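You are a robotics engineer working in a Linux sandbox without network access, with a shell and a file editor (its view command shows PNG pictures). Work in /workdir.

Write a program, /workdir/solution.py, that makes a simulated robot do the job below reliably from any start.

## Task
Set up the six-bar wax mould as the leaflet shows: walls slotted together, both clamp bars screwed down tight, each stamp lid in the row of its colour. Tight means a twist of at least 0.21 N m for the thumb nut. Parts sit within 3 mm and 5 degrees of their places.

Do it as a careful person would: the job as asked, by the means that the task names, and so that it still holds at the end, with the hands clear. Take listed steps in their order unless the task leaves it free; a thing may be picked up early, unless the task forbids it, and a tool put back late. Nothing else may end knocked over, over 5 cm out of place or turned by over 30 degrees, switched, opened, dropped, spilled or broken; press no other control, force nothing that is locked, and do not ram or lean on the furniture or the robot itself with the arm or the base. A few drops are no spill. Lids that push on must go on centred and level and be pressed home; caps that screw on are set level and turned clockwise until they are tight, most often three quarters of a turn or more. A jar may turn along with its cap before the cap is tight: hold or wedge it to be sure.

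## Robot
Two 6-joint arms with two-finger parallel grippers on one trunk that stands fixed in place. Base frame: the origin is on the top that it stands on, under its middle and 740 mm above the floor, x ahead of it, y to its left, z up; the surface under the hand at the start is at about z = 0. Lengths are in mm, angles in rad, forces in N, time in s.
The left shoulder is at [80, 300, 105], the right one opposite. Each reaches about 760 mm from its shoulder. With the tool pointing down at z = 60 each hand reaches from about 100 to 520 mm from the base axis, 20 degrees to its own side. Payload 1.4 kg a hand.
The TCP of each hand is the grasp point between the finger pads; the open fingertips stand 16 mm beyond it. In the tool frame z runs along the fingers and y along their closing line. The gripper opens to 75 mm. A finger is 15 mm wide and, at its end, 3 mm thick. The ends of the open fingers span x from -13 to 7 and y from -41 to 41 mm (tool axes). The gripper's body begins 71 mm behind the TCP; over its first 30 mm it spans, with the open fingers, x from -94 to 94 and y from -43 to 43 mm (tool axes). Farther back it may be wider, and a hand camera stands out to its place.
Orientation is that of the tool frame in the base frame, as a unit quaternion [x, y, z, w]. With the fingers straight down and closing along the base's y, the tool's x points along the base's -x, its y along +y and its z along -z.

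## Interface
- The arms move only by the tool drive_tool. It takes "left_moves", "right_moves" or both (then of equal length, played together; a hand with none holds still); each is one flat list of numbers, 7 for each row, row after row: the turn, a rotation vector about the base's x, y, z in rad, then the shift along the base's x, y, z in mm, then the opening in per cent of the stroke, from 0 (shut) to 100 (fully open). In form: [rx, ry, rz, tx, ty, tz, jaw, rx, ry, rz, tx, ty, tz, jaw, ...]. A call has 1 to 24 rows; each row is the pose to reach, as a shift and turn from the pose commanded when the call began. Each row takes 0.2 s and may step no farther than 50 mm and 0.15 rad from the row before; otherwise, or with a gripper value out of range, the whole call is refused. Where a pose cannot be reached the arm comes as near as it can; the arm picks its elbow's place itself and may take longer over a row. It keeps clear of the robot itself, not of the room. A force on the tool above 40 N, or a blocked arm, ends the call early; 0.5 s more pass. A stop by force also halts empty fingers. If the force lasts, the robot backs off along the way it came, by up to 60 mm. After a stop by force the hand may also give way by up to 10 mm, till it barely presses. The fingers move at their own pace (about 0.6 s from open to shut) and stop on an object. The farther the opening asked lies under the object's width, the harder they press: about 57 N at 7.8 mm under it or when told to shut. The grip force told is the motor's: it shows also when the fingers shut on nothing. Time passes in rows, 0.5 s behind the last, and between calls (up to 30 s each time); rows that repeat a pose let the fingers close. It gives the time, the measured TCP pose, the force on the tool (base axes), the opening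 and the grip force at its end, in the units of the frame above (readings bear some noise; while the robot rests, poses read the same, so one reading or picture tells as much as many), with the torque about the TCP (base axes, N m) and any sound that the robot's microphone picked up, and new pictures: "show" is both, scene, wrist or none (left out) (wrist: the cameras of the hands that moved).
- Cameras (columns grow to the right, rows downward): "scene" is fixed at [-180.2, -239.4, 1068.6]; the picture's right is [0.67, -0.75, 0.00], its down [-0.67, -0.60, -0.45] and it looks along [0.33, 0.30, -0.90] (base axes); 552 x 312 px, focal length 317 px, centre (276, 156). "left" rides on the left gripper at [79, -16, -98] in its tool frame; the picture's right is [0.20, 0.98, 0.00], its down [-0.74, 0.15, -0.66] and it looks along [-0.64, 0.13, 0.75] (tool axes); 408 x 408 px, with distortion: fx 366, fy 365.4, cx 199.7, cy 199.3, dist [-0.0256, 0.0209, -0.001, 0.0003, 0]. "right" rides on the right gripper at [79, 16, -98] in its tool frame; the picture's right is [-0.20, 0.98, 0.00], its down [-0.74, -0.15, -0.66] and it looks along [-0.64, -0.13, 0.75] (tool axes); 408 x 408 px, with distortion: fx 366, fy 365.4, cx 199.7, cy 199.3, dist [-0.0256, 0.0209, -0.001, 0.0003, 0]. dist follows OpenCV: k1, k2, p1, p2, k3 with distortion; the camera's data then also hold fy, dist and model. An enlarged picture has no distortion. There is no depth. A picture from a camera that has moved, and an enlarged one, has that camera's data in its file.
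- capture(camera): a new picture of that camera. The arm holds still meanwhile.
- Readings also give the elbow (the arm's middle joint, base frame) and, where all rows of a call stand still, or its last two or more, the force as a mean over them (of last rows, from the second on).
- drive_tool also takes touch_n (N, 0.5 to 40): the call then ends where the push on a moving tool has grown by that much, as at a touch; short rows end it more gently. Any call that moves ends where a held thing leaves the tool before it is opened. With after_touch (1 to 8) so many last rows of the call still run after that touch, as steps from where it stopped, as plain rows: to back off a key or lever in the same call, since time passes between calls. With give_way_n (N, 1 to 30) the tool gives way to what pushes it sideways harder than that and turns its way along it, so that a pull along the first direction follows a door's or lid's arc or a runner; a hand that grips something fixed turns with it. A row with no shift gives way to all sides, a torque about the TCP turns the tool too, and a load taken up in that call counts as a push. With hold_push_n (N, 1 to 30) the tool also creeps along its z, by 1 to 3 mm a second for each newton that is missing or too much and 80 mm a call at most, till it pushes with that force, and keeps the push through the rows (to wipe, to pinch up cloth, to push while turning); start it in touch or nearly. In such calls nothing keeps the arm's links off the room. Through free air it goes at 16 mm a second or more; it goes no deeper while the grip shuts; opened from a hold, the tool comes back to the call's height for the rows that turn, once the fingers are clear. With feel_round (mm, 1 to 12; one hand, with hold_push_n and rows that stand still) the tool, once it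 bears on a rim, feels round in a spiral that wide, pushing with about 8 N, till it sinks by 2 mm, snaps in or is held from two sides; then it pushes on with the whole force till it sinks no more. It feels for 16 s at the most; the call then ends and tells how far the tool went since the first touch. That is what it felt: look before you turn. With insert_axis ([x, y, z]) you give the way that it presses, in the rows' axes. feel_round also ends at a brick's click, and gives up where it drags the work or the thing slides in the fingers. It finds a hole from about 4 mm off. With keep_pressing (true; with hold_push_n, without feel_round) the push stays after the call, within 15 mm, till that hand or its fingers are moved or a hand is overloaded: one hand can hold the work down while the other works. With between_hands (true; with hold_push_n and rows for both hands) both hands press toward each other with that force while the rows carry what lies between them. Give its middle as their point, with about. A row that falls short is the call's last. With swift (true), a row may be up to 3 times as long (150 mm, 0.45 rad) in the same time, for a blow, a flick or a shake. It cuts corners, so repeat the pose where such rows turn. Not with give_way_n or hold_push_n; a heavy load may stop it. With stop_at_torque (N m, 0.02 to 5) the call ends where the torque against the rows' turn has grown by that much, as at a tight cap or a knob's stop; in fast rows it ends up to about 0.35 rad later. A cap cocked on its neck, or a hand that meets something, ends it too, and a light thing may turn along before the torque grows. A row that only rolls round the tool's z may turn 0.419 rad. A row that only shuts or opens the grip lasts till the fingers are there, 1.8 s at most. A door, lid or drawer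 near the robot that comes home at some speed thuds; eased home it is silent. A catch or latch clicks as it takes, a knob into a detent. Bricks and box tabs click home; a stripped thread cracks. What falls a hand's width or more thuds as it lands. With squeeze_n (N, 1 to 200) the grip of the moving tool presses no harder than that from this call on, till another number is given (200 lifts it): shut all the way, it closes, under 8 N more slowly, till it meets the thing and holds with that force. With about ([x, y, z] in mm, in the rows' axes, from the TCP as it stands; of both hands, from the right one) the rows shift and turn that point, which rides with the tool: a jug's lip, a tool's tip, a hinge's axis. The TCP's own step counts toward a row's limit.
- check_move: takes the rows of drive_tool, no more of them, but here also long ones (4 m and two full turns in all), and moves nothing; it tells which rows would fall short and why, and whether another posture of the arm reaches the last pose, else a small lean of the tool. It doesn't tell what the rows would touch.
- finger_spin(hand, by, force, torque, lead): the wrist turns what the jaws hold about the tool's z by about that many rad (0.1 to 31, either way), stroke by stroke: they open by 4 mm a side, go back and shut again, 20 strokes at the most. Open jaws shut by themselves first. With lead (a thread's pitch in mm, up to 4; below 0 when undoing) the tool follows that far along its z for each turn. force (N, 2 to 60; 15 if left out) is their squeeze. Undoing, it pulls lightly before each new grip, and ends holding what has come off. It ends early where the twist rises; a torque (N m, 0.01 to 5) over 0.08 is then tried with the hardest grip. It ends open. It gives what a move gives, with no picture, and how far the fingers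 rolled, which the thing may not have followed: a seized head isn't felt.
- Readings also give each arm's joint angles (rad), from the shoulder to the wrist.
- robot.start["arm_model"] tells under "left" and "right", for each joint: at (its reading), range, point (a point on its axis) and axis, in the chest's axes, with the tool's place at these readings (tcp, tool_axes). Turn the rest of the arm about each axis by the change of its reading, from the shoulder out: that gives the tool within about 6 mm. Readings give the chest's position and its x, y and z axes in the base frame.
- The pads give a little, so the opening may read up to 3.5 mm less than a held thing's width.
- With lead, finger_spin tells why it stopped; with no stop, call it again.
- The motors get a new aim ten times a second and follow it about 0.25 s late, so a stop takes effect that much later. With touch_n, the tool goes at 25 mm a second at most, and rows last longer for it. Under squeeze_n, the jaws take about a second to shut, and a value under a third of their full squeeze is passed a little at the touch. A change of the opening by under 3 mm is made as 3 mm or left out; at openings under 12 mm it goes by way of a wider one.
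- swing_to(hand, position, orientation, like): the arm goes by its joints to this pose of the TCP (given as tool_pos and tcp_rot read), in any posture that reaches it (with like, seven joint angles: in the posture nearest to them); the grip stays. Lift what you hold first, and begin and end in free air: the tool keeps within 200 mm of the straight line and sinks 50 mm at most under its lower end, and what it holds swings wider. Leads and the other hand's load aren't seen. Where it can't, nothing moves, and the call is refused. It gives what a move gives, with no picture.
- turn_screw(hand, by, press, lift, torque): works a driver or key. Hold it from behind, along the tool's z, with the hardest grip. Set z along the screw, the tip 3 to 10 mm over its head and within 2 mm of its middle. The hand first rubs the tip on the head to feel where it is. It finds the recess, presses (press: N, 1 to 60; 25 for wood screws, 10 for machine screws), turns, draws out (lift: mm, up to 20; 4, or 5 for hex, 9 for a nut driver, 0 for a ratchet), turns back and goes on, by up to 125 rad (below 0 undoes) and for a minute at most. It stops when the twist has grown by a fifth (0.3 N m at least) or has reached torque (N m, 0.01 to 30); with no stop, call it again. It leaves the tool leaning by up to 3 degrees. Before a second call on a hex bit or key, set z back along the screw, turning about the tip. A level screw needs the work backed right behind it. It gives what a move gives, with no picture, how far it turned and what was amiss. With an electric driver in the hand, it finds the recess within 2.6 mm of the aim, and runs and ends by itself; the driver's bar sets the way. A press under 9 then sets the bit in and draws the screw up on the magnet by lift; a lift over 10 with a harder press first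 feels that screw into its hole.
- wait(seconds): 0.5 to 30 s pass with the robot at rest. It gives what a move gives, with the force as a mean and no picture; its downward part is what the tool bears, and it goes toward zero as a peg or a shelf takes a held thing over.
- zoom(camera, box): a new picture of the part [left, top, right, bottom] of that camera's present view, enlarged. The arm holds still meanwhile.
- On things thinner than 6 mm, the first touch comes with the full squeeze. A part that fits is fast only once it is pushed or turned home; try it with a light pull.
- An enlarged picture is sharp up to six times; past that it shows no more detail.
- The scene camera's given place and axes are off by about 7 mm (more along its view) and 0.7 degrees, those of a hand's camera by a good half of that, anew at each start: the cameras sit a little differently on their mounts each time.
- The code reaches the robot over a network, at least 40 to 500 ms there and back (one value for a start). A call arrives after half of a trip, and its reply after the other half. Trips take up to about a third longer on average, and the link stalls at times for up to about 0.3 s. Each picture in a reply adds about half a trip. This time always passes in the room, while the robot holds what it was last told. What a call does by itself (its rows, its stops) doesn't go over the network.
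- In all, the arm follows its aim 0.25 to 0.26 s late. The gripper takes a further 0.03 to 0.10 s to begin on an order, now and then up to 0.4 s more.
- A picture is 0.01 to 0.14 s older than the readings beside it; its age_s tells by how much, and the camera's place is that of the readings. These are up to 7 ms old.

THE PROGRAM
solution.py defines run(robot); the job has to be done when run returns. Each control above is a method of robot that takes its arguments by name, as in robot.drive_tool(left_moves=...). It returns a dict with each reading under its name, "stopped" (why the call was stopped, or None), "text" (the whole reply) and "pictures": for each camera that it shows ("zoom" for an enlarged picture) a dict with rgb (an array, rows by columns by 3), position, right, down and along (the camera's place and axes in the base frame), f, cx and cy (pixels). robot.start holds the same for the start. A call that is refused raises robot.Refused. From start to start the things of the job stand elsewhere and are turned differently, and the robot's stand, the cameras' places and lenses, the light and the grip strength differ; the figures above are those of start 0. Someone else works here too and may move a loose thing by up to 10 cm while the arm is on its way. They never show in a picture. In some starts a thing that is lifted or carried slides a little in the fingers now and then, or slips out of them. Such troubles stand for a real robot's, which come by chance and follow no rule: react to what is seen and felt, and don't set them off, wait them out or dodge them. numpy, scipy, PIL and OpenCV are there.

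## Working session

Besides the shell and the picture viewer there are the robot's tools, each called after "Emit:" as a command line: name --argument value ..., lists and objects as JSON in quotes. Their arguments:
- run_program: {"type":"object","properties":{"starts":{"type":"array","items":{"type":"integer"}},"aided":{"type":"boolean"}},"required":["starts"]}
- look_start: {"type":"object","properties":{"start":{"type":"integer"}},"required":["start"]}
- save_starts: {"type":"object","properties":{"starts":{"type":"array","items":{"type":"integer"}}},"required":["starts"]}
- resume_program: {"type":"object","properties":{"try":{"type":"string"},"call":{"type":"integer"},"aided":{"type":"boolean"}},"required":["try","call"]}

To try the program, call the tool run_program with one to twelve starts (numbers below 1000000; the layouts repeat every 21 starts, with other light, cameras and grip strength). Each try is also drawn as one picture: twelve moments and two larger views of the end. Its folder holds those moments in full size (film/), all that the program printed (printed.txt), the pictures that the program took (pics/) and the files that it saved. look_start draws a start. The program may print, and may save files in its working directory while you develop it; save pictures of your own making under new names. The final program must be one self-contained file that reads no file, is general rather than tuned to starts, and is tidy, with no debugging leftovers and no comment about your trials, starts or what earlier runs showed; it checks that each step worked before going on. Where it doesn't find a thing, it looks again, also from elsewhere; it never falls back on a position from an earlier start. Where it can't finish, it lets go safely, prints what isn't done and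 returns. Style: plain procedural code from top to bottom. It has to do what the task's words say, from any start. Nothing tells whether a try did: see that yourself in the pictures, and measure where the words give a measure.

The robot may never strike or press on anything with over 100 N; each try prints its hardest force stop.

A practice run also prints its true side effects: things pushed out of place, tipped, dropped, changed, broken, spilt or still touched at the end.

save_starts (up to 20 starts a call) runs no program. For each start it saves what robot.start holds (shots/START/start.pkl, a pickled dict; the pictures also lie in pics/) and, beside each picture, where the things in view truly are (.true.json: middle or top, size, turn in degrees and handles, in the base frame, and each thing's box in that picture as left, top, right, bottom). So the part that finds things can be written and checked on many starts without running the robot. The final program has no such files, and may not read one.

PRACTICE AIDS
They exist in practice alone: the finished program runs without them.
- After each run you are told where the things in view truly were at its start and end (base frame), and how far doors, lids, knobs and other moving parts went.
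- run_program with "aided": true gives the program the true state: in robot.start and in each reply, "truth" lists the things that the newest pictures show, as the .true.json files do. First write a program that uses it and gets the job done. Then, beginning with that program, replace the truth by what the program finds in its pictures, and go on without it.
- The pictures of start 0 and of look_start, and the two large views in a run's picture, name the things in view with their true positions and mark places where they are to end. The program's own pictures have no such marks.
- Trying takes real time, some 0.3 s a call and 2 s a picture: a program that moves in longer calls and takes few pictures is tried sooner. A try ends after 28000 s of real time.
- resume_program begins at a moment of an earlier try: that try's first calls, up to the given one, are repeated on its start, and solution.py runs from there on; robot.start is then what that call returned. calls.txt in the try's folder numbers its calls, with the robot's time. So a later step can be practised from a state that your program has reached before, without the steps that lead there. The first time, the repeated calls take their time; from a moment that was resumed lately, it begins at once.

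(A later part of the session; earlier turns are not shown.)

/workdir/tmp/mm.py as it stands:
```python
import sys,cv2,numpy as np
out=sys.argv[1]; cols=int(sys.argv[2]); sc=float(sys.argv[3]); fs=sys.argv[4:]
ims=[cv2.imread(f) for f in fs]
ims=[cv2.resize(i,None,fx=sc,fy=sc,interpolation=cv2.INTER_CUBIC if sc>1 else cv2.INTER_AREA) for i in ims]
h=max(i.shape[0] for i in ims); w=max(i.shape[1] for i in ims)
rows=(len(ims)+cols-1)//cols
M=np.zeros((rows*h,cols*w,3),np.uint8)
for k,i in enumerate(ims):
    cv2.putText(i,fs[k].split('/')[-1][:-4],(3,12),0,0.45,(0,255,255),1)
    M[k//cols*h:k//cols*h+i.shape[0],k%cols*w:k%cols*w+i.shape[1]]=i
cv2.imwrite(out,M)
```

```bash
cd /workdir && cat src/m_main.py; cat src/i_survey.py
```

```text
# ---------------------------------------------------------------- the job

def seated(job, arm, thing, goal):
    """Looks from the side whether the part is in its place. False if two views show it askew, None if unclear.

    A bar shows only its outline, so one that lies high may seem to lie inward instead.
    """
    kind, model, misses = thing["kind"], MODELS[thing["kind"]], 0
    for distance in (240, 190, 300):
        place = job["plate"] @ goal
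        view = view_of(job, arm, carry(place, (0, 0, 10)), (distance, 270, 340), yaw_of(place) + 90 * DEG)
        mould = None if view is None else sight_mould(job, view, [(model, place)])
        if mould is not None:
            seat, others = mould @ goal, [(job["mould"], mould)]
            home = fit([view], model, seat, doubt(seat, seat, [1, 0.7, 0.5], [2, 0.2, 0.4]), others)
            askew = fit([view], model, raised(seat, 3), doubt(seat, seat, [1, 0.7, 2], [2, 0.8, 0.4]), others)
            found = home if home["met"] > askew["met"] - 0.06 else askew
            miss = carry(inverse(mould) @ found["T"], part_points(kind)) - carry(goal, part_points(kind))
            note_("seen %.2f %.2f" % (home["met"], askew["met"]), found["count"], miss.mean(0), "top %.1f" % miss[:, 2].max())
            inward = max(-np.sign(goal[0, 3]) * miss[:, 0].mean(), 0) * (kind == "bar")
            if found["met"] > 0.6 and miss[:, 2].max() + inward < 3 and np.linalg.norm(miss.mean(0)[:2]) < 3:
                return True
            if found["met"] > 0.6:
                thing["T"] = job["plate"] @ inverse(mould) @ raised(found["T"], inward)
                misses += 1
            if misses == 2:
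                return False
    return None


def put_in(job, arm, end):
    """Brings the held part to its place in the mould and checks it. None if it was lost or had to be put aside."""
    thing, goal = arm["held"], inverse(job["plate"]) @ end
    kind = thing["kind"]
    for _ in range(3):
        if not bring(job, arm, end):
            break
        if PUT[kind](job, arm, goal):
            back_off(job, arm, WIDTHS[kind] + (12 if kind == "nut" else 8))
            thing["level"] = None
            return kind == "nut" or seated(job, arm, thing, goal) is not False
        glide(job, arm, above(arm, tool_of(arm), 60), 10)
    put_aside(job, arm)
    return None


def choices(job, kind, colours):
    """Groups of parts that may fill a place: any that lies askew, else the upright ones, then each fallen one."""
    loose = [thing for thing in job["things"] if not thing["set"]]
    things = [thing for thing in loose if (part_of(thing["kind"]), thing["colours"]) == (kind, colours)]
    upright = [thing for thing in things if thing["kind"] == kind]
    askew = [[thing] for thing in things if thing["level"] is None]
    fallen = [[thing] for thing in things if thing["kind"] in FALLEN]
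    return askew or [group for group in [upright] + fallen if group]


def plan(job, kind, colours, goal):
    """The next move toward filling this place. Where there is none, the parts are looked for anew from elsewhere."""
    searches = [(380, True), (310, False), (430, True), (340, False)]
    while True:
        groups = choices(job, kind, colours)
        move = next(filter(None, (next_move(job, things, goal) for things in groups)), None)
        if move is not None or not searches:
            return move
        forget(job, sum(groups, []))
        search(job, None, *searches.pop(0))


def make_move(job, move):
    """True if the part is in its place, False if it stands elsewhere, None if it has to be looked for."""
    arm, thing = move["arm"], move["thing"]
    thing["T"] = move["start"]
    outcome = pick(job, arm, thing, move["grasp"])
    if not outcome:
        arm["failed"].append(move["start"] @ move["grasp"])
        return outcome
    if move["relay"]:
        return False if set_down(job, arm, [move["end"]]) else None
    if thing["kind"] in FALLEN:
        if part_of(thing["kind"]) in WALLS:
            hand_over(job, arm)
        else:
            set_down(job, arm, [move["end"]])
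        return None
    if thing["kind"] == "nut" and abs(move["grasp"][2, 1]) > 0.01:
        return False if put_aside(job, arm) else None
    return put_in(job, arm, move["end"])


def fill(job, kind, colours, goal):
    """Gets a part of this kind and colour into this place of the mould. False if that can't be done."""
    for _ in range(20):
        move = plan(job, kind, colours, goal)
        if move is None:
            return False
        note_move(job, move, goal)
        thing, outcome = move["thing"], make_move(job, move)
        note_outcome(job, move, outcome)
        if outcome is None and kind != "nut" and np.linalg.norm(gap(thing["T"], job["plate"] @ goal)[:2]) < 25:
            thing["level"] = None
            outcome = seated(job, move["arm"], thing, goal)
        if outcome:
            thing["T"], thing["set"] = job["plate"] @ goal, True
            job["mould"] = join([job["mould"], placed(MODELS[kind], goal)])
            return True
        if outcome is None:
            forget(job, [thing])
            search(job, thing["T"][:3, 3] * [1, 1, 0])
    return False


def places(job):
    """The leaflet's steps: kind, colours and pose in the plate's frame of each part."""
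    across = 90 * DEG
    walls = [("long wall", flat(x, 0, GROOVE_FLOOR, across)) for x in GROOVES[::-1]]
    walls += [("short wall", flat(0, y, PLATE_TOP)) for y in NOTCHES]
    clamps = [(kind, flat(x, 0, z, across)) for kind, z in (("bar", BAR_SEAT), ("nut", NUT_SEAT)) for x in STUDS[::-1]]
    rows = list(zip(ROWS, job["rows"]))
    lids = [("lid", colours, flat(x, y, LID_SEAT, across)) for x in (31.5, -31.5) for y, colours in rows]
    return [(kind, LOOKS[kind][0], goal) for kind, goal in walls + clamps] + lids


def build(job):
    """Does the leaflet's steps in their order, as far as it can."""
    for step in places(job) if survey(job) else ():
        if not fill(job, *step):
            break


def run(robot):
    job = {"robot": robot, "arms": [new_arm(robot, hand) for hand in HANDS], "mould": MODELS["plate"], "things": []}
    suppose(job, flat(300, 0))
    try:
        build(job)
    except robot.Refused as refusal:
        print("The robot refused a call:", refusal)
    for arm in job["arms"]:
        if arm["held"] is not None:
            put_aside(job, arm)
        park(job, arm)
    done = [thing["kind"] for thing in job["things"] if thing["set"]]
    left = [f"{count - done.count(kind)} x {kind}" for kind, count in STOCK.items() if done.count(kind) < count]
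    print("Not in place: " + ", ".join(left) if left else "The mould is set up.")


# ---------------------------------------------------------------- taking stock of the bench

# How well the edges, the colours and the two together must agree for a sighting to count.
SURE = {"long wall": (0.62, 0.3, 1.1), "short wall": (0.62, 0.45, 1.25), "bar": (0.67, 0.5, 1.35),
        "nut": (0.6, 0.55, 1.44), "lid": (0.62, 0.5, 1.3),
        "flat long wall": (0.62, 0.5, 1.3), "flat short wall": (0.62, 0.5, 1.3),
        "upturned nut": (0.6, 0.55, 1.44), "rolled nut": (0.52, 0.6, 1.3), "leaning nut": (0.52, 0.55, 1.3)}
RACK_FLOOR, RACK_TOP = 4.0, 11.0

# The turns in degrees from which a part that lies on others is fitted.
SLOPES = dict.fromkeys((*WALLS, "bar"), [(x, y, 0) for x in (0, -25, 25) for y in (0, -8, 8)])
SLOPES |= {"nut": [(0, 0, 0)], "lid": [(x, y, 0) for x in (0, -25, 25, -55, 55) for y in (0, -25, 25)]}


def furnish(job, leaflets):
    poses = [(kind, job["plate"]) for kind in ("plate", "rack", "room")] + [("leaflet", T @ LEANING) for T in leaflets]
    job["fixtures"] = [{"kind": kind, "T": T} for kind, T in poses]


def fixtures(job, *kinds):
    return [fixture for fixture in job["fixtures"] if fixture["kind"] in kinds]


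def fence(job):
    """Stands in for the leaflet till that is found."""
    return [flat(job["plate"][0, 3] + 130, y) for y in (-400, 0, 400)]


def suppose(job, plate):
    """Starts afresh from this place of the plate."""
    believe(job, np.pad([*plate[:2, 3], yaw_of(plate)], (0, len(ERROR_SCATTER) - 3)), ERROR_SCATTER)
    furnish(job, fence(job))


def learn_arm(job, arm):
    """Looks at the plate from three sides. Returns the views that showed it."""
    views = (view_of(job, arm, carry(job["plate"], (x, y, 0))) for x, y in ((0, 0), (-30, 50), (20, -80)))
    return [view for view in views if view is not None and sight_mould(job, view) is not None]


def find_plate(job):
    """Looks over the bench till a view shows the plate. Returns close views of it."""
    for x, y in ((350, 130), (350, -100), (350, 330), (250, 0), (450, 100), (350, -330)):
        arm = job["arms"][0 if y >= 0 else 1]
        suppose(job, flat(300, 0))
        view = view_of(job, arm, (x, y, 0), (520, 450, 380))
        for guess, _ in [] if view is None else list(candidates(view, "plate", LOOKS["plate"][0], []))[:2]:
            suppose(job, guess)
            views = [] if sight_mould(job, hang(view)) is None else learn_arm(job, arm)
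            if len(views) >= 2:
                return views + learn_arm(job, other_arm(job, arm))
    return []


def shown(view, cells, margin):
    """Which cells of the bench the view shows well, with this much around them."""
    screens = [(block(*np.outer(half, (-1, 1))), T) for T, half in TRUNK]
    ray = view["T"][:3, 3] - cells
    seen = (np.linalg.norm(ray, axis=1) < 620) & (ray[:, 2] > 0.6 * np.linalg.norm(ray, axis=1))
    for step in oblong(margin, margin):
        seen &= in_sight(view, cells + [*step, 0], screens)
    return seen


def tour(job, views=(), near=None, margin=25, distance=380):
    """Yields new views till these and `views` have shown all of the bench within reach; `near` comes first."""
    cells = carry(job["plate"], corners_of(np.arange(-470, 340, 40), np.arange(-680, 681, 40), (10,)))
    free = distances(cells, TRUNK + boxes_of(fixtures(job, "plate"))) > margin
    cells = cells[free & (np.min([np.linalg.norm(cells - foot(hand), axis=1) for hand in HANDS], axis=0) < 740)]
    for view in views:
        cells = cells[~shown(view, cells, margin)]
    target = np.array([300.0, -1.0, 0.0]) if near is None else near
    while len(cells):
        apart = np.linalg.norm(cells[:, None] - cells, axis=2)
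        worth = (apart < 130).sum(1) - np.linalg.norm(cells - (target if near is None else near), axis=1) / 12
        worth += 100 * ((cells[:, 1] >= 0) == (target[1] >= 0)) * (near is None)
        index = np.argmax(worth)
        target = cells[index]
        view = view_of(job, job["arms"][0 if target[1] >= 0 else 1], target, (distance, *VIEW_DISTANCES))
        done = apart[index] < 60
        if view is not None:
            sight_mould(job, view)
            done |= shown(view, cells, margin)
            yield view
        cells = cells[~done]


def lacking(job):
    """The kinds and colours of which not all parts have a known place."""
    have = [(part_of(thing["kind"]), thing["colours"]) for thing in job["things"]]
    return [(kind, colours) for kind, count in STOCK.items() for colours in LOOKS[kind]
            if have.count((kind, colours)) < count // len(LOOKS[kind])]


def forget(job, things):
    job["things"] = [thing for thing in job["things"] if not any(thing is other for other in things)]


def suits(view, thing, T, known=()):
    """How well the view's colours suit the thing at T."""
    field = field_of(view, thing["colours"], known)
    return match(view, field, PATTERNS[thing["kind"]], np.array([[*T[:3, 3], yaw_of(T)]]))[0]


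def level_of(job, kind, T):
    """The height of what a part at T stands on: the bench, the rack or the floor of a slot in it."""
    if distances(T[None, :3, 3] * [1, 1, 0], boxes_of(fixtures(job, "rack")))[0] > 0.5:
        return 0.0
    return RACK_FLOOR if kind in WALLS else RACK_TOP


def turnings(kind, T):
    """Poses to start fits from, where the colours don't tell which way round a part lies."""
    return [T @ flat(0, 0, 0, yaw * DEG) for yaw in range(0, SYMMETRY[kind], 30 if part_of(kind) == "nut" else 180)]


def sightings(job, view, kind, colours):
    """The parts of this kind that the view shows for sure, each with a measure of how well."""
    known, (least_met, least_suit, least_sum) = job["things"] + fixtures(job, "plate", "leaflet"), SURE[kind]
    height = RACK_FLOOR / 2 if kind in WALLS else RACK_TOP / 2 if part_of(kind) in WALLS else 0.0
    for guess, _ in candidates(view, kind, colours, known, height, 0.85 * least_suit):
        for start in turnings(kind, guess):
            found = fit_part([view], kind, start)
            level = level_of(job, kind, found["T"])
            thing = {"kind": kind, "colours": colours, "T": levelled(found["T"], level), "level": level, "set": False}
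            suit = suits(view, thing, found["T"], known)
            note_sighting(kind, found, suit)
            on_bench = abs((inverse(job["plate"]) @ found["T"])[1, 3]) < 620
            sure = found["met"] > least_met and suit > least_suit and found["met"] + suit > least_sum
            if on_bench and sure and found["loose"] < 1.7:
                yield found["met"] + suit - found["loose"] / 4, thing


def ends_agree(job, views, thing):
    """By how much all views suit a long wall better where it was seen than one notch farther along."""
    places = np.array([[*carry(thing["T"], (x, 0, 0)), yaw_of(thing["T"])] for x in (0, -90, 90)])
    fields = (field_of(view, thing["colours"], fixtures(job, "plate", "leaflet")) for view in views)
    suit = sum(np.maximum(match(view, field, PATTERNS[thing["kind"]], places), 0) for view, field in zip(views, fields))
    return suit[0] - suit[1:].max()


def enlist(job, seen, room):
    """Adds the best sightings of lacking parts that lie this far clear of all else to the known parts. Returns them."""
    count = len(job["things"])
    for _, thing in sorted(seen, key=lambda sighting: -sighting[0]):
        core = carry(thing["T"], part_points(thing["kind"]) * [0.8, 0.2, 0.5])
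        if (part_of(thing["kind"]), thing["colours"]) in lacking(job):
            if distances(core, TRUNK + boxes_of(job["things"] + fixtures(job, "plate", "leaflet"))).min() > room:
                job["things"].append(thing)
    return job["things"][count:]


def take_stock(job, views, fallen=False):
    """Adds the lacking parts that the views show to the known ones. Returns these."""
    wanted = [(kind, colours) for part, colours in lacking(job) for kind in SURE
              if kind == part or (fallen and part_of(kind) == part)]
    seen = [sighting for view in views for sought in wanted for sighting in sightings(job, hang(view), *sought)]
    ends = [ends_agree(job, views, thing) if part_of(thing["kind"]) == "long wall" else 0.5 for _, thing in seen]
    return enlist(job, [(merit + min(end, 0.5), thing) for (merit, thing), end in zip(seen, ends) if end > 0.03], 6)


def plain_top(view, T):
    """Whether the top of a nut at T is even in tone from the hole to the rim, as it is on the side without a collar."""
    pixels = project(view, carry(T, rings(*((radius, 17) for radius in np.arange(6.5, 11.1, 0.5)))))
    tones = cv2.remap(cv2.GaussianBlur(view["rgb"], (0, 0), 0.7), pixels.astype(np.float32), None, cv2.INTER_LINEAR)
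    return np.median(np.ptp(np.log(tones.sum(2) + 30.0), axis=0)) < 0.12


def check_nut(job, arm, nut):
    """Looks closely from the side how a nut lies, and forgets it if it isn't there."""
    way = nut["T"][:3, 3] - foot(arm["hand"])
    view = view_of(job, arm, nut["T"][:3, 3], (170, 210, 260), np.arctan2(way[1], way[0]))
    if view is not None:
        starts = [(kind, T) for kind in SURE if part_of(kind) == "nut" for T in turnings(kind, nut["T"])]
        fits = [dict(fit_part([view], kind, T, 5), kind=kind) for kind, T in starts]
        note_("way up", {f["kind"]: round(f["met"], 2) for f in sorted(fits, key=lambda f: f["met"])})
        fits = [found for found in fits if found["kind"] != "nut" or plain_top(view, found["T"])]
        best = max(fits, key=lambda found: found["met"] + 0.05 * (found["kind"] == "nut"))
        nut["kind"], nut["T"] = best["kind"], levelled(best["T"], nut["level"])
        if best["met"] < 0.65 or suits(view, nut, best["T"]) < 0.3:
            forget(job, [nut])


def askew_sightings(job, views, kind, colours):
    """Like sightings, for a part that may lie on others, at any height and slope. Both views must agree."""
    alike, mould = [thing for thing in job["things"] if thing["colours"] == colours], [(job["mould"], job["plate"])]
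    fields = [(view, field_of(hang(view), colours, alike)) for view in views]

    def suit_of(T, places):
        points = [carry(T, side) for side in PATTERNS[kind]]
        return np.mean([match(view, field, points, places) for view, field in fields], axis=0)

    guesses = [guess for guess, _ in islice(candidates(views[0], kind, colours, alike, 20, 0.25), 3)]
    slopes = [pose(turn=np.multiply(slope, DEG)) for slope in SLOPES[part_of(kind)]]
    for start, slope in product([start for guess in guesses for start in turnings(kind, guess)], slopes):
        places = np.tile([*start[:3, 3], yaw_of(start)], (40, 1))
        place, suit = climb(partial(suit_of, slope), places, [20, 20, 20, 0.15])
        if suit > 0.35:
            T, mets = flat(*place) @ slope, []
            for view, spread in zip(views * 2, (4, 2, 1, 0.5)):
                found = fit([view], MODELS[kind], T, spread * doubt(T, T, (1, 1, 1), (3, 1.5, 1)), mould)
                T, mets = found["T"], mets[-1:] + [found["met"] * (found["count"] >= 14)]
            merit = np.mean(mets) + suit_of(T, np.zeros((1, 4)))[0]
            note_askew(kind, slope, place, merit, T, mets)
            if min(mets) > 0.65 and merit > 1.22 and T[2, 2] > 0.3:
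                yield merit + T[2, 2] / 2, {"kind": kind, "colours": colours, "T": T, "level": None, "set": False}


def search_askew(job, spot):
    """Looks twice at the spot for a lacking part that has fallen onto others."""
    arm = job["arms"][0 if spot[1] >= 0 else 1]
    way = spot - foot(arm["hand"])
    views = [view_of(job, arm, spot, (300, 250, 360), across) for across in (None, np.arctan2(way[1], way[0]))]
    if all(views):
        for view in views:
            sight_mould(job, view)
        wanted = [(kind, colours) for part, colours in lacking(job) for kind in SURE if part_of(kind) == part]
        enlist(job, [sighting for sought in wanted for sighting in askew_sightings(job, views, *sought)], -2.5)
        note_("found askew", [(t["kind"], t["T"][:3, 3].round(), t["T"][2, 2].round(2)) for t in job["things"] if t["level"] is None and not t["set"]])


def search(job, near=None, distance=380, fallen=True):
    """Looks over the bench, or only round the spot `near`, till no part is lacking."""
    views = tour(job, near=near, margin=40, distance=distance)
    if near is not None:
        arms = sorted(job["arms"], key=lambda arm: np.linalg.norm(tool_of(arm)[:3, 3] - near))
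        views = islice(chain(filter(None, (view_of(job, arm, near, (330, 380, 280, 450)) for arm in arms)), views), 6)
    for view in views if lacking(job) else ():
        for thing in take_stock(job, [view], fallen):
            if part_of(thing["kind"]) == "nut":
                check_nut(job, view["arm"], thing)
            note_("found", thing["kind"], thing["T"][:3, 3], yaw_of(thing["T"]) / DEG)
        if not lacking(job):
            break
    if fallen and lacking(job):
        search_askew(job, job["plate"][:3, 3] if near is None else near)


def find_leaflet(job, views):
    """Finds the card that leans behind the plate, so that the arms keep clear of it."""
    fields = [(view, field_of(hang(view), LOOKS["leaflet"][0], fixtures(job, "plate"))) for view in views]
    places = np.random.default_rng(0).uniform([110, -300, 0, -0.2], [300, 300, 0, 0.2], (1500, 4))
    place, score = climb(lambda tried: sum(match(view, field, PATTERNS["leaflet"], tried) for view, field in fields),
                         places + [*job["plate"][:3, 3], 0], [15, 40, 0, 0.05])
    if score > 0.4:
        furnish(job, [flat(*place)])


def read_labels(job, views):
    """The colours of the lids that the labels ask for, row by row."""
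    votes = np.zeros((len(ROWS), len(LOOKS["lid"])))
    for view, (row, y), (column, colours) in product(views, enumerate(ROWS), enumerate(LOOKS["lid"])):
        points = carry(job["plate"], frame_points(5, 30, PLATE_TOP) + [LABEL_X, y, 0])
        pixels = np.rint(project(view, points[in_sight(view, points, [])])).astype(int)
        votes[row, column] += np.isin(NAMES[colours_of(view)[pixels[:, 1], pixels[:, 0]]], colours).sum()
    return [LOOKS["lid"][column] for column in linear_sum_assignment(-votes)[1]]


def survey(job):
    """Finds the plate, the leaflet and the parts. False without the plate."""
    for arm in job["arms"]:
        if not find_mount(job, arm):
            park(job, arm)
            find_mount(job, arm)
    views = find_plate(job)
    if not views:
        return False
    views += list(tour(job, views))
    furnish(job, fence(job))
    find_leaflet(job, views)
    take_stock(job, views)
    job["rows"] = read_labels(job, views)
    note_views(job, views)
    search(job, fallen=False)
    return True
```

```bash
cd /workdir && P=runs/087_start10056/pics; python3 tmp/mm.py tmp/a.png 6 0.66 $(for n in 500 504 508 511 518 522 533 537 541 544 552 555 565 570 575 579 589 601 605 608 614 617 633 637 641 654 659 664 670 682; do echo $P/${n}_left.png; done)
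```

```text
(no output)
```

View /workdir/tmp/a.png

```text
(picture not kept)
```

```bash
cd /workdir && cat src/c_models.py src/j_plan.py
```

```text
# ---------------------------------------------------------------- models of the parts

def edge(start, end, face_a=UP, face_b=UP, rounded=False):
    """Sample points of one edge, with the normals of the two faces that meet there."""
    start, end = np.array(start, float), np.array(end, float)
    length = np.linalg.norm(end - start)
    margin = 0.7 if length > 4 else 0.0
    count = max(int(length / 0.7), 1)
    step = (end - start) * (1 - 2 * margin / length) / count
    points = start + (end - start) * margin / length + step * (np.arange(count)[:, None] + 0.5)
    return {"points": points, "along": np.tile(step, (count, 1)), "round": np.full(count, rounded),
            "faces": np.tile(np.array([face_a, face_b], float), (count, 1, 1)), "solids": []}


def solid(corners, shrink=0.25):
    """A convex piece that hides what lies behind it."""
    planes = np.unique(ConvexHull(corners).equations.round(5), axis=0) + [0, 0, 0, shrink]
    return {"points": np.zeros((0, 3)), "along": np.zeros((0, 3)), "round": np.zeros(0, bool),
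            "faces": np.zeros((0, 2, 3)), "solids": [planes]}


def corners_of(xs, ys, zs):
    return np.array([(x, y, z) for x in xs for y in ys for z in zs], float)


def block(xs, ys, zs):
    return solid(corners_of(xs, ys, zs))


def join(pieces):
    model = {key: np.concatenate([piece[key] for piece in pieces]) for key in ("points", "along", "round", "faces")}
    model["solids"] = [planes for piece in pieces for planes in piece["solids"]]
    return model


def placed(model, T):
    turn = T[:3, :3].T
    solids = [np.column_stack([p[:, :3] @ turn, p[:, 3] - p[:, :3] @ turn @ T[:3, 3]]) for p in model["solids"]]
    return {"points": carry(T, model["points"]), "along": model["along"] @ turn, "round": model["round"],
            "faces": model["faces"] @ turn, "solids": solids}


def prism(outline, low, high, rounded=False, rims=(True, True), sides=True):
    """The edges of an upright prism on an anticlockwise outline; a clockwise one makes a hole."""
    outline = np.array(outline, float)
    ahead = np.roll(outline, -1, axis=0)
    normals = np.cross(np.pad(ahead - outline, ((0, 0), (0, 1))), UP)
    pieces = []
    for z, cap, wanted in zip((low, high), (-UP, UP), rims):
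        if wanted:
            pieces += [edge([*a, z], [*b, z], normal, cap) for a, b, normal in zip(outline, ahead, normals)]
    if sides:
        pieces += [edge([*a, low], [*a, high], normals[k - 1], normals[k], rounded) for k, a in enumerate(outline)]
    return join(pieces)


def oblong(half_x, half_y, x=0.0, y=0.0):
    return np.array([(-1, -1), (1, -1), (1, 1), (-1, 1)]) * [half_x, half_y] + [x, y]


def circle(radius, x=0.0, y=0.0, count=40):
    angles = np.arange(count) * 2 * np.pi / count
    return np.column_stack([x + radius * np.cos(angles), y + radius * np.sin(angles)])


def drawn(outline, z):
    """An outline on a level face."""
    return join([edge([*a, z], [*b, z]) for a, b in zip(outline, np.roll(outline, -1, axis=0))])


def peg(radius, low, high, x=0.0, y=0.0, rims=(True, True)):
    body = [(*point, z) for point in circle(radius, x, y, 10) for z in (low, high)]
    return join([prism(circle(radius, x, y), low, high, True, rims), solid(body)])


PLATE_TOP, GROOVE_FLOOR, WALL_TOP, STUD_TOP = 16.0, 10.0, 44.0, 64.0
BAR_SEAT, NUT_SEAT, LID_SEAT = 38.0, 50.0, 38.0
GROOVES, NOTCHES, STUDS = (-63.0, 0.0, 63.0), (-135.0, -45.0, 45.0, 135.0), (-78.0, 78.0)
ROWS, LABEL_X = (-90.0, 0.0, 90.0), -100.3


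def plate_model():
    half_x, half_y, slot_x, slot_y = 109.5, 164.7, 4.4, 151.4
    pieces = [prism(oblong(half_x, half_y), 0, PLATE_TOP)]
    for x in GROOVES:
        slot = oblong(slot_x, slot_y, x)
        pieces += [prism(slot[::-1], GROOVE_FLOOR, PLATE_TOP, rims=(False, True), sides=False),
                   drawn(slot, GROOVE_FLOOR)]
    banks = [-half_x] + [x + side for x in GROOVES for side in (-slot_x, slot_x)] + [half_x]
    pieces += [block(banks[k:k + 2], (-half_y, half_y), (0, PLATE_TOP)) for k in (0, 2, 4, 6)]
    pieces += [block((-half_x, half_x), (s * slot_y, s * half_y), (0, PLATE_TOP)) for s in (-1, 1)]
    pieces += [drawn(oblong(7.6, 34.9, LABEL_X, y), PLATE_TOP) for y in ROWS]
    pieces += [peg(3.8, PLATE_TOP, STUD_TOP - 0.5, x, 0, (False, True)) for x in STUDS]
    pieces += [peg(4.8, PLATE_TOP, PLATE_TOP + 1.5, x, y, (False, True)) for x, y in oblong(99, 155)]
    return join(pieces)


def notched(notches):
    """Corners of a wall's notches as (place along the wall, depth)."""
    return [(x + side, depth) for x in notches
            for side, depth in ((-6.4, 0), (-4.4, 2.5), (-4.4, 14.5), (4.4, 14.5), (4.4, 2.5), (6.4, 0))]


def wall_model(outline, blocks):
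    edges = placed(prism(outline, -4, 4), pose(turn=(np.pi / 2, 0, 0)))
    return join([edges] + [block(xs, (-4, 4), zs) for xs, zs in blocks])


def long_wall_model():
    outline = [(-151, 0), (151, 0), (151, 34)] + [(x, 34 - d) for x, d in notched(NOTCHES)[::-1]] + [(-151, 34)]
    teeth = [-151] + [x + side for x in NOTCHES for side in (-4.4, 4.4)] + [151]
    model = wall_model(outline, [((-151, 151), (0, 19.5))])
    tops = [np.vstack([corners_of((a, b), (-4, 4), (19, 31.5)), corners_of((a + 2, b - 2), (-4, 4), (34,))])
            for a, b in zip(teeth[::2], teeth[1::2])]
    return join([model] + [solid(top) for top in tops])


def short_wall_model():
    outline = [(-89, 0)] + notched(GROOVES) + [(89, 0)]
    outline += [(89, 22), (67.4, 22), (67.4, 28), (-67.4, 28), (-67.4, 22), (-89, 22)]
    teeth = [-89] + [x + side for x in GROOVES for side in (-4.4, 4.4)] + [89]
    model = wall_model(outline, [((-89, 89), (14.5, 22)), ((-67.4, 67.4), (21, 28))])
    feet = [np.vstack([corners_of((a, b), (-4, 4), (2.5, 15)), corners_of((a + 2, b - 2), (-4, 4), (0,))])
            for a, b in zip(teeth[::2], teeth[1::2])]
    return join([model] + [solid(foot) for foot in feet])


def bar_model():
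    """Only its outline shows, and a side that is seen at a grazing angle mirrors the background."""
    edges = prism(oblong(147, 9.95), 0, 12)
    edges["round"][:] = True
    edges["faces"][..., 2] -= 0.22 * np.linalg.norm(edges["faces"][..., :2], axis=2)
    return join([edges, drawn(circle(5.0), 12), block((-147, 147), (-10, 10), (0, 12))])


def nut_model():
    head = prism(circle(13.85), 6.2, 16, True)
    chamfer = head["faces"][:, 1, 2] > 0.5
    outward = head["faces"][chamfer, 0]
    head["faces"][chamfer, 1] = outward / np.linalg.norm(outward, axis=1, keepdims=True) + UP
    body = solid([(*point, z) for point in circle(13.85, count=10) for z in (5, 16)])
    return join([head, body, drawn(circle(12.85), 17), drawn(circle(4.5), 16.2)])


def lid_model():
    return join([prism(oblong(43.5, 30), 6, 10), block((-43.5, 43.5), (-30, 30), (6, 10)), peg(9, 10, 31.5)])


MODELS = {"plate": plate_model(), "long wall": long_wall_model(), "short wall": short_wall_model(),
          "bar": bar_model(), "nut": nut_model(), "lid": lid_model()}
WALLS = ("long wall", "short wall")

# A part that has fallen over counts as a kind of its own; this gives the part, and its pose in that kind's frame.
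FALLEN = {"flat long wall": ("long wall", pose((0, -17, 4), (-np.pi / 2, 0, 0))),
          "flat short wall": ("short wall", pose((0, -14, 4), (-np.pi / 2, 0, 0))),
          "upturned nut": ("nut", pose((0, 0, 17), (np.pi, 0, 0))),
          "rolled nut": ("nut", pose((-11.6, 0, 13.6), (0, np.pi / 2, 0))),
          "leaning nut": ("nut", pose((-8.75, 0, 7.1), (0, 52 * DEG, 0)))}
COLLAR = join([peg(9, 0, 6.2, rims=(True, False)), placed(drawn(circle(4.5), 0), pose(turn=(np.pi, 0, 0)))])
MODELS |= {kind: placed(join([MODELS[part]] + [COLLAR] * (part == "nut")), T) for kind, (part, T) in FALLEN.items()}

# The least turn about the upright, in degrees, after which a kind looks the same.
SYMMETRY = dict.fromkeys(MODELS, 180) | dict.fromkeys(FALLEN, 360) | {"nut": 15, "upturned nut": 15}

# The width of each kind between the pads.
WIDTHS = {"long wall": 8.0, "short wall": 8.0, "bar": 20.0, "nut": 27.0, "lid": 17.5,
          "flat long wall": 34.0, "flat short wall": 28.0, "upturned nut": 27.0, "rolled nut": 27.0,
          "leaning nut": 27.0}


def part_of(kind):
    return FALLEN[kind][0] if kind in FALLEN else kind


def twins(kind, T):
    """The poses that look the same as T."""
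    return [T @ flat(0, 0, 0, turn * DEG) for turn in range(0, 360, SYMMETRY[kind])]



# ---------------------------------------------------------------- choosing how to move a part

TIP_HEIGHTS = {"long wall": 12.0, "short wall": 12.0, "bar": 4.5, "nut": 5.5, "lid": 13.5,
               "flat long wall": 2.0, "flat short wall": 2.0, "upturned nut": 2.0, "rolled nut": 5.0,
               "leaning nut": 5.0}
GRIP_SPOTS = {"long wall": (0, 12, 25, 65, 80, 100), "short wall": (0, 22, 31.5, 40, 76), "bar": (0, 7, 14, 45, 80),
              "flat long wall": (20, 70, 90), "flat short wall": (16, 31.5, 47), "rolled nut": (0,),
              "leaning nut": (0,)}
PAD = np.array([-1.5, 0.0, 9.0])
BANKS = {"long wall": (15, 25, 33, 40, 46), "short wall": (15, 25, 33, 40, 46), "nut": (5, 10)}
ROLLS = {"upturned nut": (-80, 80), "rolled nut": (-80,), "leaning nut": (-47,)}
GAPE, RELAY_COST = 12.0, 4.0


@cache
def grasps(kind):
    """Poses of the tool in the part's frame, each with a cost for leaning and for lying off the middle."""
    spots = sorted({sign * spot for spot in GRIP_SPOTS.get(kind, (0,)) for sign in (1, -1)})
    options = []
    headings = range(0, SYMMETRY[kind], 15 if kind == "lid" else 180)
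    for spot, heading, tilt in product(spots, headings, range(-40, 46, 5)):
        tool = attitude(heading * DEG, tilt * DEG) @ pose(-PAD)
        lowest = carry(tool, finger_points(0, FINGER_Z) * [1, 0, 1])[:, 2].min()
        options.append((pose((spot, 0, TIP_HEIGHTS[kind] - lowest)) @ tool, (tilt / 25) ** 2 + (spot / 50) ** 2))
    return options


def opening_for(kind, bank=0.0):
    return WIDTHS[kind] + GAPE + 15 * abs(np.sin(bank))


def tipped(kind, T, bank):
    """Where a part that stands at T gets to when pads that lean across it by `bank` close on it."""
    height = 3 + (opening_for(kind, bank) / 2 + 3) * abs(np.sin(bank))
    return T @ pose((0, 0, height), (bank, 0, 0)) @ pose((0, 0, -TIP_HEIGHTS[kind]))


def crowding(arm, q, robot, opening):
    """By how much the arm is nearer to the robot itself than is surely allowed."""
    return max(((40, 15, 15) - gaps_at(arm, q, robot, opening)).max(), 0)


def effort(arm, tool, around, opening, least, bold=False):
    """A cost for working with the tool at this pose; infinite where it can't be done.

    `around` holds the boxes of the things and those of the robot; a bold pose is left for the robot to judge.
    """
    q, spare = solve(arm, tool)
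    spare = min(spare - least, solve(arm, raised(tool, 32))[1]) if spare > least else 0
    room = gaps_at(arm, q, around[0], opening)[:2].min() if spare > 0 else 0
    if room < 1.5:
        return np.inf
    crowded = crowding(arm, q, around[1], opening)
    if crowded > 13 and (gaps_at(arm, q, around[1], opening) < ((1.5, -25, -25) if bold else 1.5)).any():
        return np.inf
    failures = sum(np.linalg.norm(gap(tool, other) * [1, 1, 1, 80, 80, 80]) < 22 for other in arm["failed"])
    return 20 / (spare + 10) + 6 / (min(room, 6) + 1) - 6 / 7 + crowded / 8 + 5 * failures


def efforts(job, thing, poses, opening, least, wanted=True, bold=False):
    """The effort for each arm, each grasp and each of the thing's poses."""
    options = grasps(thing["kind"])
    table = np.full((len(HANDS), len(options), len(poses)), np.inf)
    for arm, rows, asked in zip(job["arms"], table, np.broadcast_to(wanted, table.shape[:2])):
        around = clutter(job, arm, thing), robot_boxes(job, arm)
        for index in np.flatnonzero(asked):
            rows[index] = [effort(arm, T @ options[index][0], around, opening, least, bold) for T in poses]
    return {"poses": poses, "table": table, "least": table.min(2)}


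def squeeze(job, arm, tool):
    """A cost for a pose that the robot only just allows so near to itself; infinite if it doesn't."""
    inward = min(((place - tool[:3, 3]) * [1, 1, 0] for place in (foot(arm["hand"]), 0 * UP)), key=np.linalg.norm)
    inward /= np.linalg.norm(inward)
    cost = np.inf
    for margin, price in ((0, 6), (3, 3), (6, 0)):
        if "no clear posture" in verdict(job, arm, pose(margin * inward - UP) @ tool):
            break
        cost = price
    return cost


def strike_refused(job, kind, takes, worst):
    """Asks the robot about the grasps that crowd it, best first, till it has allowed a few; strikes out the others."""
    for arm, table in zip(job["arms"], takes["table"]):
        costs, allowed, robot = table + [[cost] for _, cost in grasps(kind)], 0, robot_boxes(job, arm)
        for index, twin in np.argwhere(np.isfinite(costs))[np.argsort(costs[np.isfinite(costs)])]:
            tool = takes["poses"][twin] @ grasps(kind)[index][0]
            crowded = crowding(arm, solve(arm, tool)[0], robot, opening_for(kind)) > 0
            hopeful = allowed < 16 and costs[index, twin] < worst
            extra = np.inf if crowded else 0
            if crowded and hopeful:
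                park(job, other_arm(job, arm))
                set_jaw(job, arm, opening_for(kind))
                extra = squeeze(job, arm, tool)
            table[index, twin] += extra
            allowed += 1 / (1 + extra)
    takes["least"] = takes["table"].min(2)


def taking(job, thing, worst):
    """The efforts of taking the thing; where that is hard, the hand may lean across a nut or a wall on the bench."""
    kind = thing["kind"]
    poses = twins(kind, thing["T"])
    if kind in WALLS and any(other["kind"] in FALLEN for other in job["things"]):
        poses += [raised(T, 6) for T in poses]
    elif thing["level"] is None:
        poses += [raised(T, 1.5 if kind in FALLEN else 3.5) for T in poses]
    takes = efforts(job, thing, poses, opening_for(kind) - 2, 3, bold=True)
    strike_refused(job, kind, takes, worst)
    for bank in np.array(BANKS.get(kind, ())) * DEG:
        hard = takes["least"].min() > (0.6 if kind in WALLS else 1.3) + bank / (15 * DEG)
        if thing["level"] == 0 and (hard or np.isfinite(takes["table"]).sum() < 6):
            leans = [tipped(kind, T, side * bank) for T in poses for side in (1, -1)]
            leaning = efforts(job, thing, leans, opening_for(kind, bank) - 2, 3, bold=True)
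            leaning["table"] += bank / (15 * DEG) + RELAY_COST * (kind == "nut")
            strike_refused(job, kind, leaning, worst)
            takes = {"poses": takes["poses"] + leans, "table": np.dstack([takes["table"], leaning["table"]]),
                     "least": np.minimum(takes["least"], leaning["least"])}
    return takes


def putting(job, thing, goal):
    """The efforts of putting the thing into the mould; a nut needs room to be turned clockwise."""
    kind = thing["kind"]
    poses = twins(kind, job["plate"] @ goal)
    opening = WIDTHS[kind] + (10 if kind == "nut" else 4)
    puts = efforts(job, thing, [raised(T, 5 * (kind == "bar")) for T in poses], opening, 12)
    if kind == "nut":
        runs = np.cumprod([np.isfinite(np.roll(puts["table"], step, axis=2)) for step in range(1, 9)], axis=0).sum(0)
        puts["table"] += np.where(runs >= 3, 12 / np.maximum(runs, 1) - 1.5, np.inf)
    return dict(puts, poses=poses, least=puts["table"].min(2))


def righting(job, thing):
    """The efforts of setting a fallen nut down upright, or nearer to it; a flat wall is handed over instead."""
    kind = thing["kind"]
    if part_of(kind) in WALLS:
        table = np.zeros((len(HANDS), len(grasps(kind)), 1))
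        return {"poses": [thing["T"]], "table": table, "least": table[..., 0]}
    rolls = [pose(turn=(0, angle * DEG, 0)) for angle in ROLLS[kind]]
    rolls = [raised(roll, -carry(roll, part_points(kind))[:, 2].min()) for roll in rolls]
    spots = [spot for hand in HANDS for spot in islice(free_spots(job, dict(thing, kind="nut"), [hand]), 2)]
    poses = [T @ roll for spot in spots for T in twins("nut", spot)[::2] for roll in rolls]
    steep = [abs(grasp[2, 0]) > 0.5 for grasp, _ in grasps(kind)]
    return efforts(job, thing, poses, opening_for(kind) - 2, 8, steep)


def best_move(job, thing, takes, puts):
    """The cheapest way to take the thing and put it down with one grasp."""
    totals = takes["least"] + puts["least"] + [cost for _, cost in grasps(thing["kind"])]
    hand, index = np.unravel_index(np.argmin(totals), totals.shape)
    start, end = (side["poses"][np.argmin(side["table"][hand, index])] for side in (takes, puts))
    twin = min(twins(thing["kind"], thing["T"]), key=lambda T: np.linalg.norm(gap(T, start)[3:]))
    return {"cost": totals.min(), "thing": thing, "arm": job["arms"][hand], "start": twin, "end": end, "relay": False,
            "grasp": inverse(twin) @ start @ grasps(thing["kind"])[index][0]}


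def free_spots(job, thing, hands):
    """Poses on the bench with room round the thing, the handiest for these hands first."""
    kind = thing["kind"]
    others = [other for other in job["things"] + job["fixtures"] if other is not thing]
    boxes, points = TRUNK + boxes_of(others), part_points(kind) * [1, 1, 0]
    corner = np.maximum(job["plate"][:2, 3] - (350, 560), (20, -np.inf))
    cells = corners_of(np.arange(0, 500, 20), np.arange(-600, 601, 20), (0,))
    strain = sum((np.linalg.norm(cells - foot(hand) * [1, 1, 0], axis=1) - 310) ** 2 for hand in hands)
    found = []
    for cell, yaw in product(cells[np.argsort(strain)], range(0, SYMMETRY[kind], 30)):
        T = flat(*cell, yaw * DEG)
        fresh = all(np.linalg.norm(gap(T, other) * [1, 1, 1, 200, 200, 200]) > 50 for other in found)
        if fresh and (carry(T, points)[:, :2] > corner).all() and distances(carry(T, points), boxes).min() > 22:
            found.append(T)
            yield T


def relays(job, thing, takes, puts):
    """Moves to free spots from which the thing is then put in, each with the cost of both moves."""
    options = []
    hands = [HANDS[np.argmin(side["least"].min(1))] for side in (takes, puts)]
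    for spot in islice(free_spots(job, thing, hands), 14):
        wanted = np.isfinite(takes["least"]) | np.isfinite(puts["least"])
        there = efforts(job, thing, twins(thing["kind"], spot), opening_for(thing["kind"]) - 2, 8, wanted)
        first, second = best_move(job, thing, takes, there), best_move(job, thing, there, puts)
        options.append(dict(first, cost=first["cost"] + second["cost"] + RELAY_COST, relay=True))
    return options


def next_move(job, things, goal):
    """The best move that brings one of these things into its place, or nearer to it. None if there is none."""
    puts = righting(job, things[0]) if things[0]["kind"] in FALLEN else putting(job, things[0], goal)
    takes, moves = [], []
    for thing in sorted(things, key=lambda thing: -distances(thing["T"][None, :3, 3], TRUNK)[0]):
        takes.append(taking(job, thing, min([move["cost"] for move in moves], default=np.inf)))
        moves.append(best_move(job, thing, takes[-1], puts))
    easiest = np.argmin([take["least"].min() for take in takes])
    if min(move["cost"] for move in moves) > takes[easiest]["least"].min() + RELAY_COST + 1.5:
        moves += relays(job, moves[easiest]["thing"], takes[easiest], puts)
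    best = min(moves, key=lambda move: move["cost"])
    return best if np.isfinite(best["cost"]) else None
```

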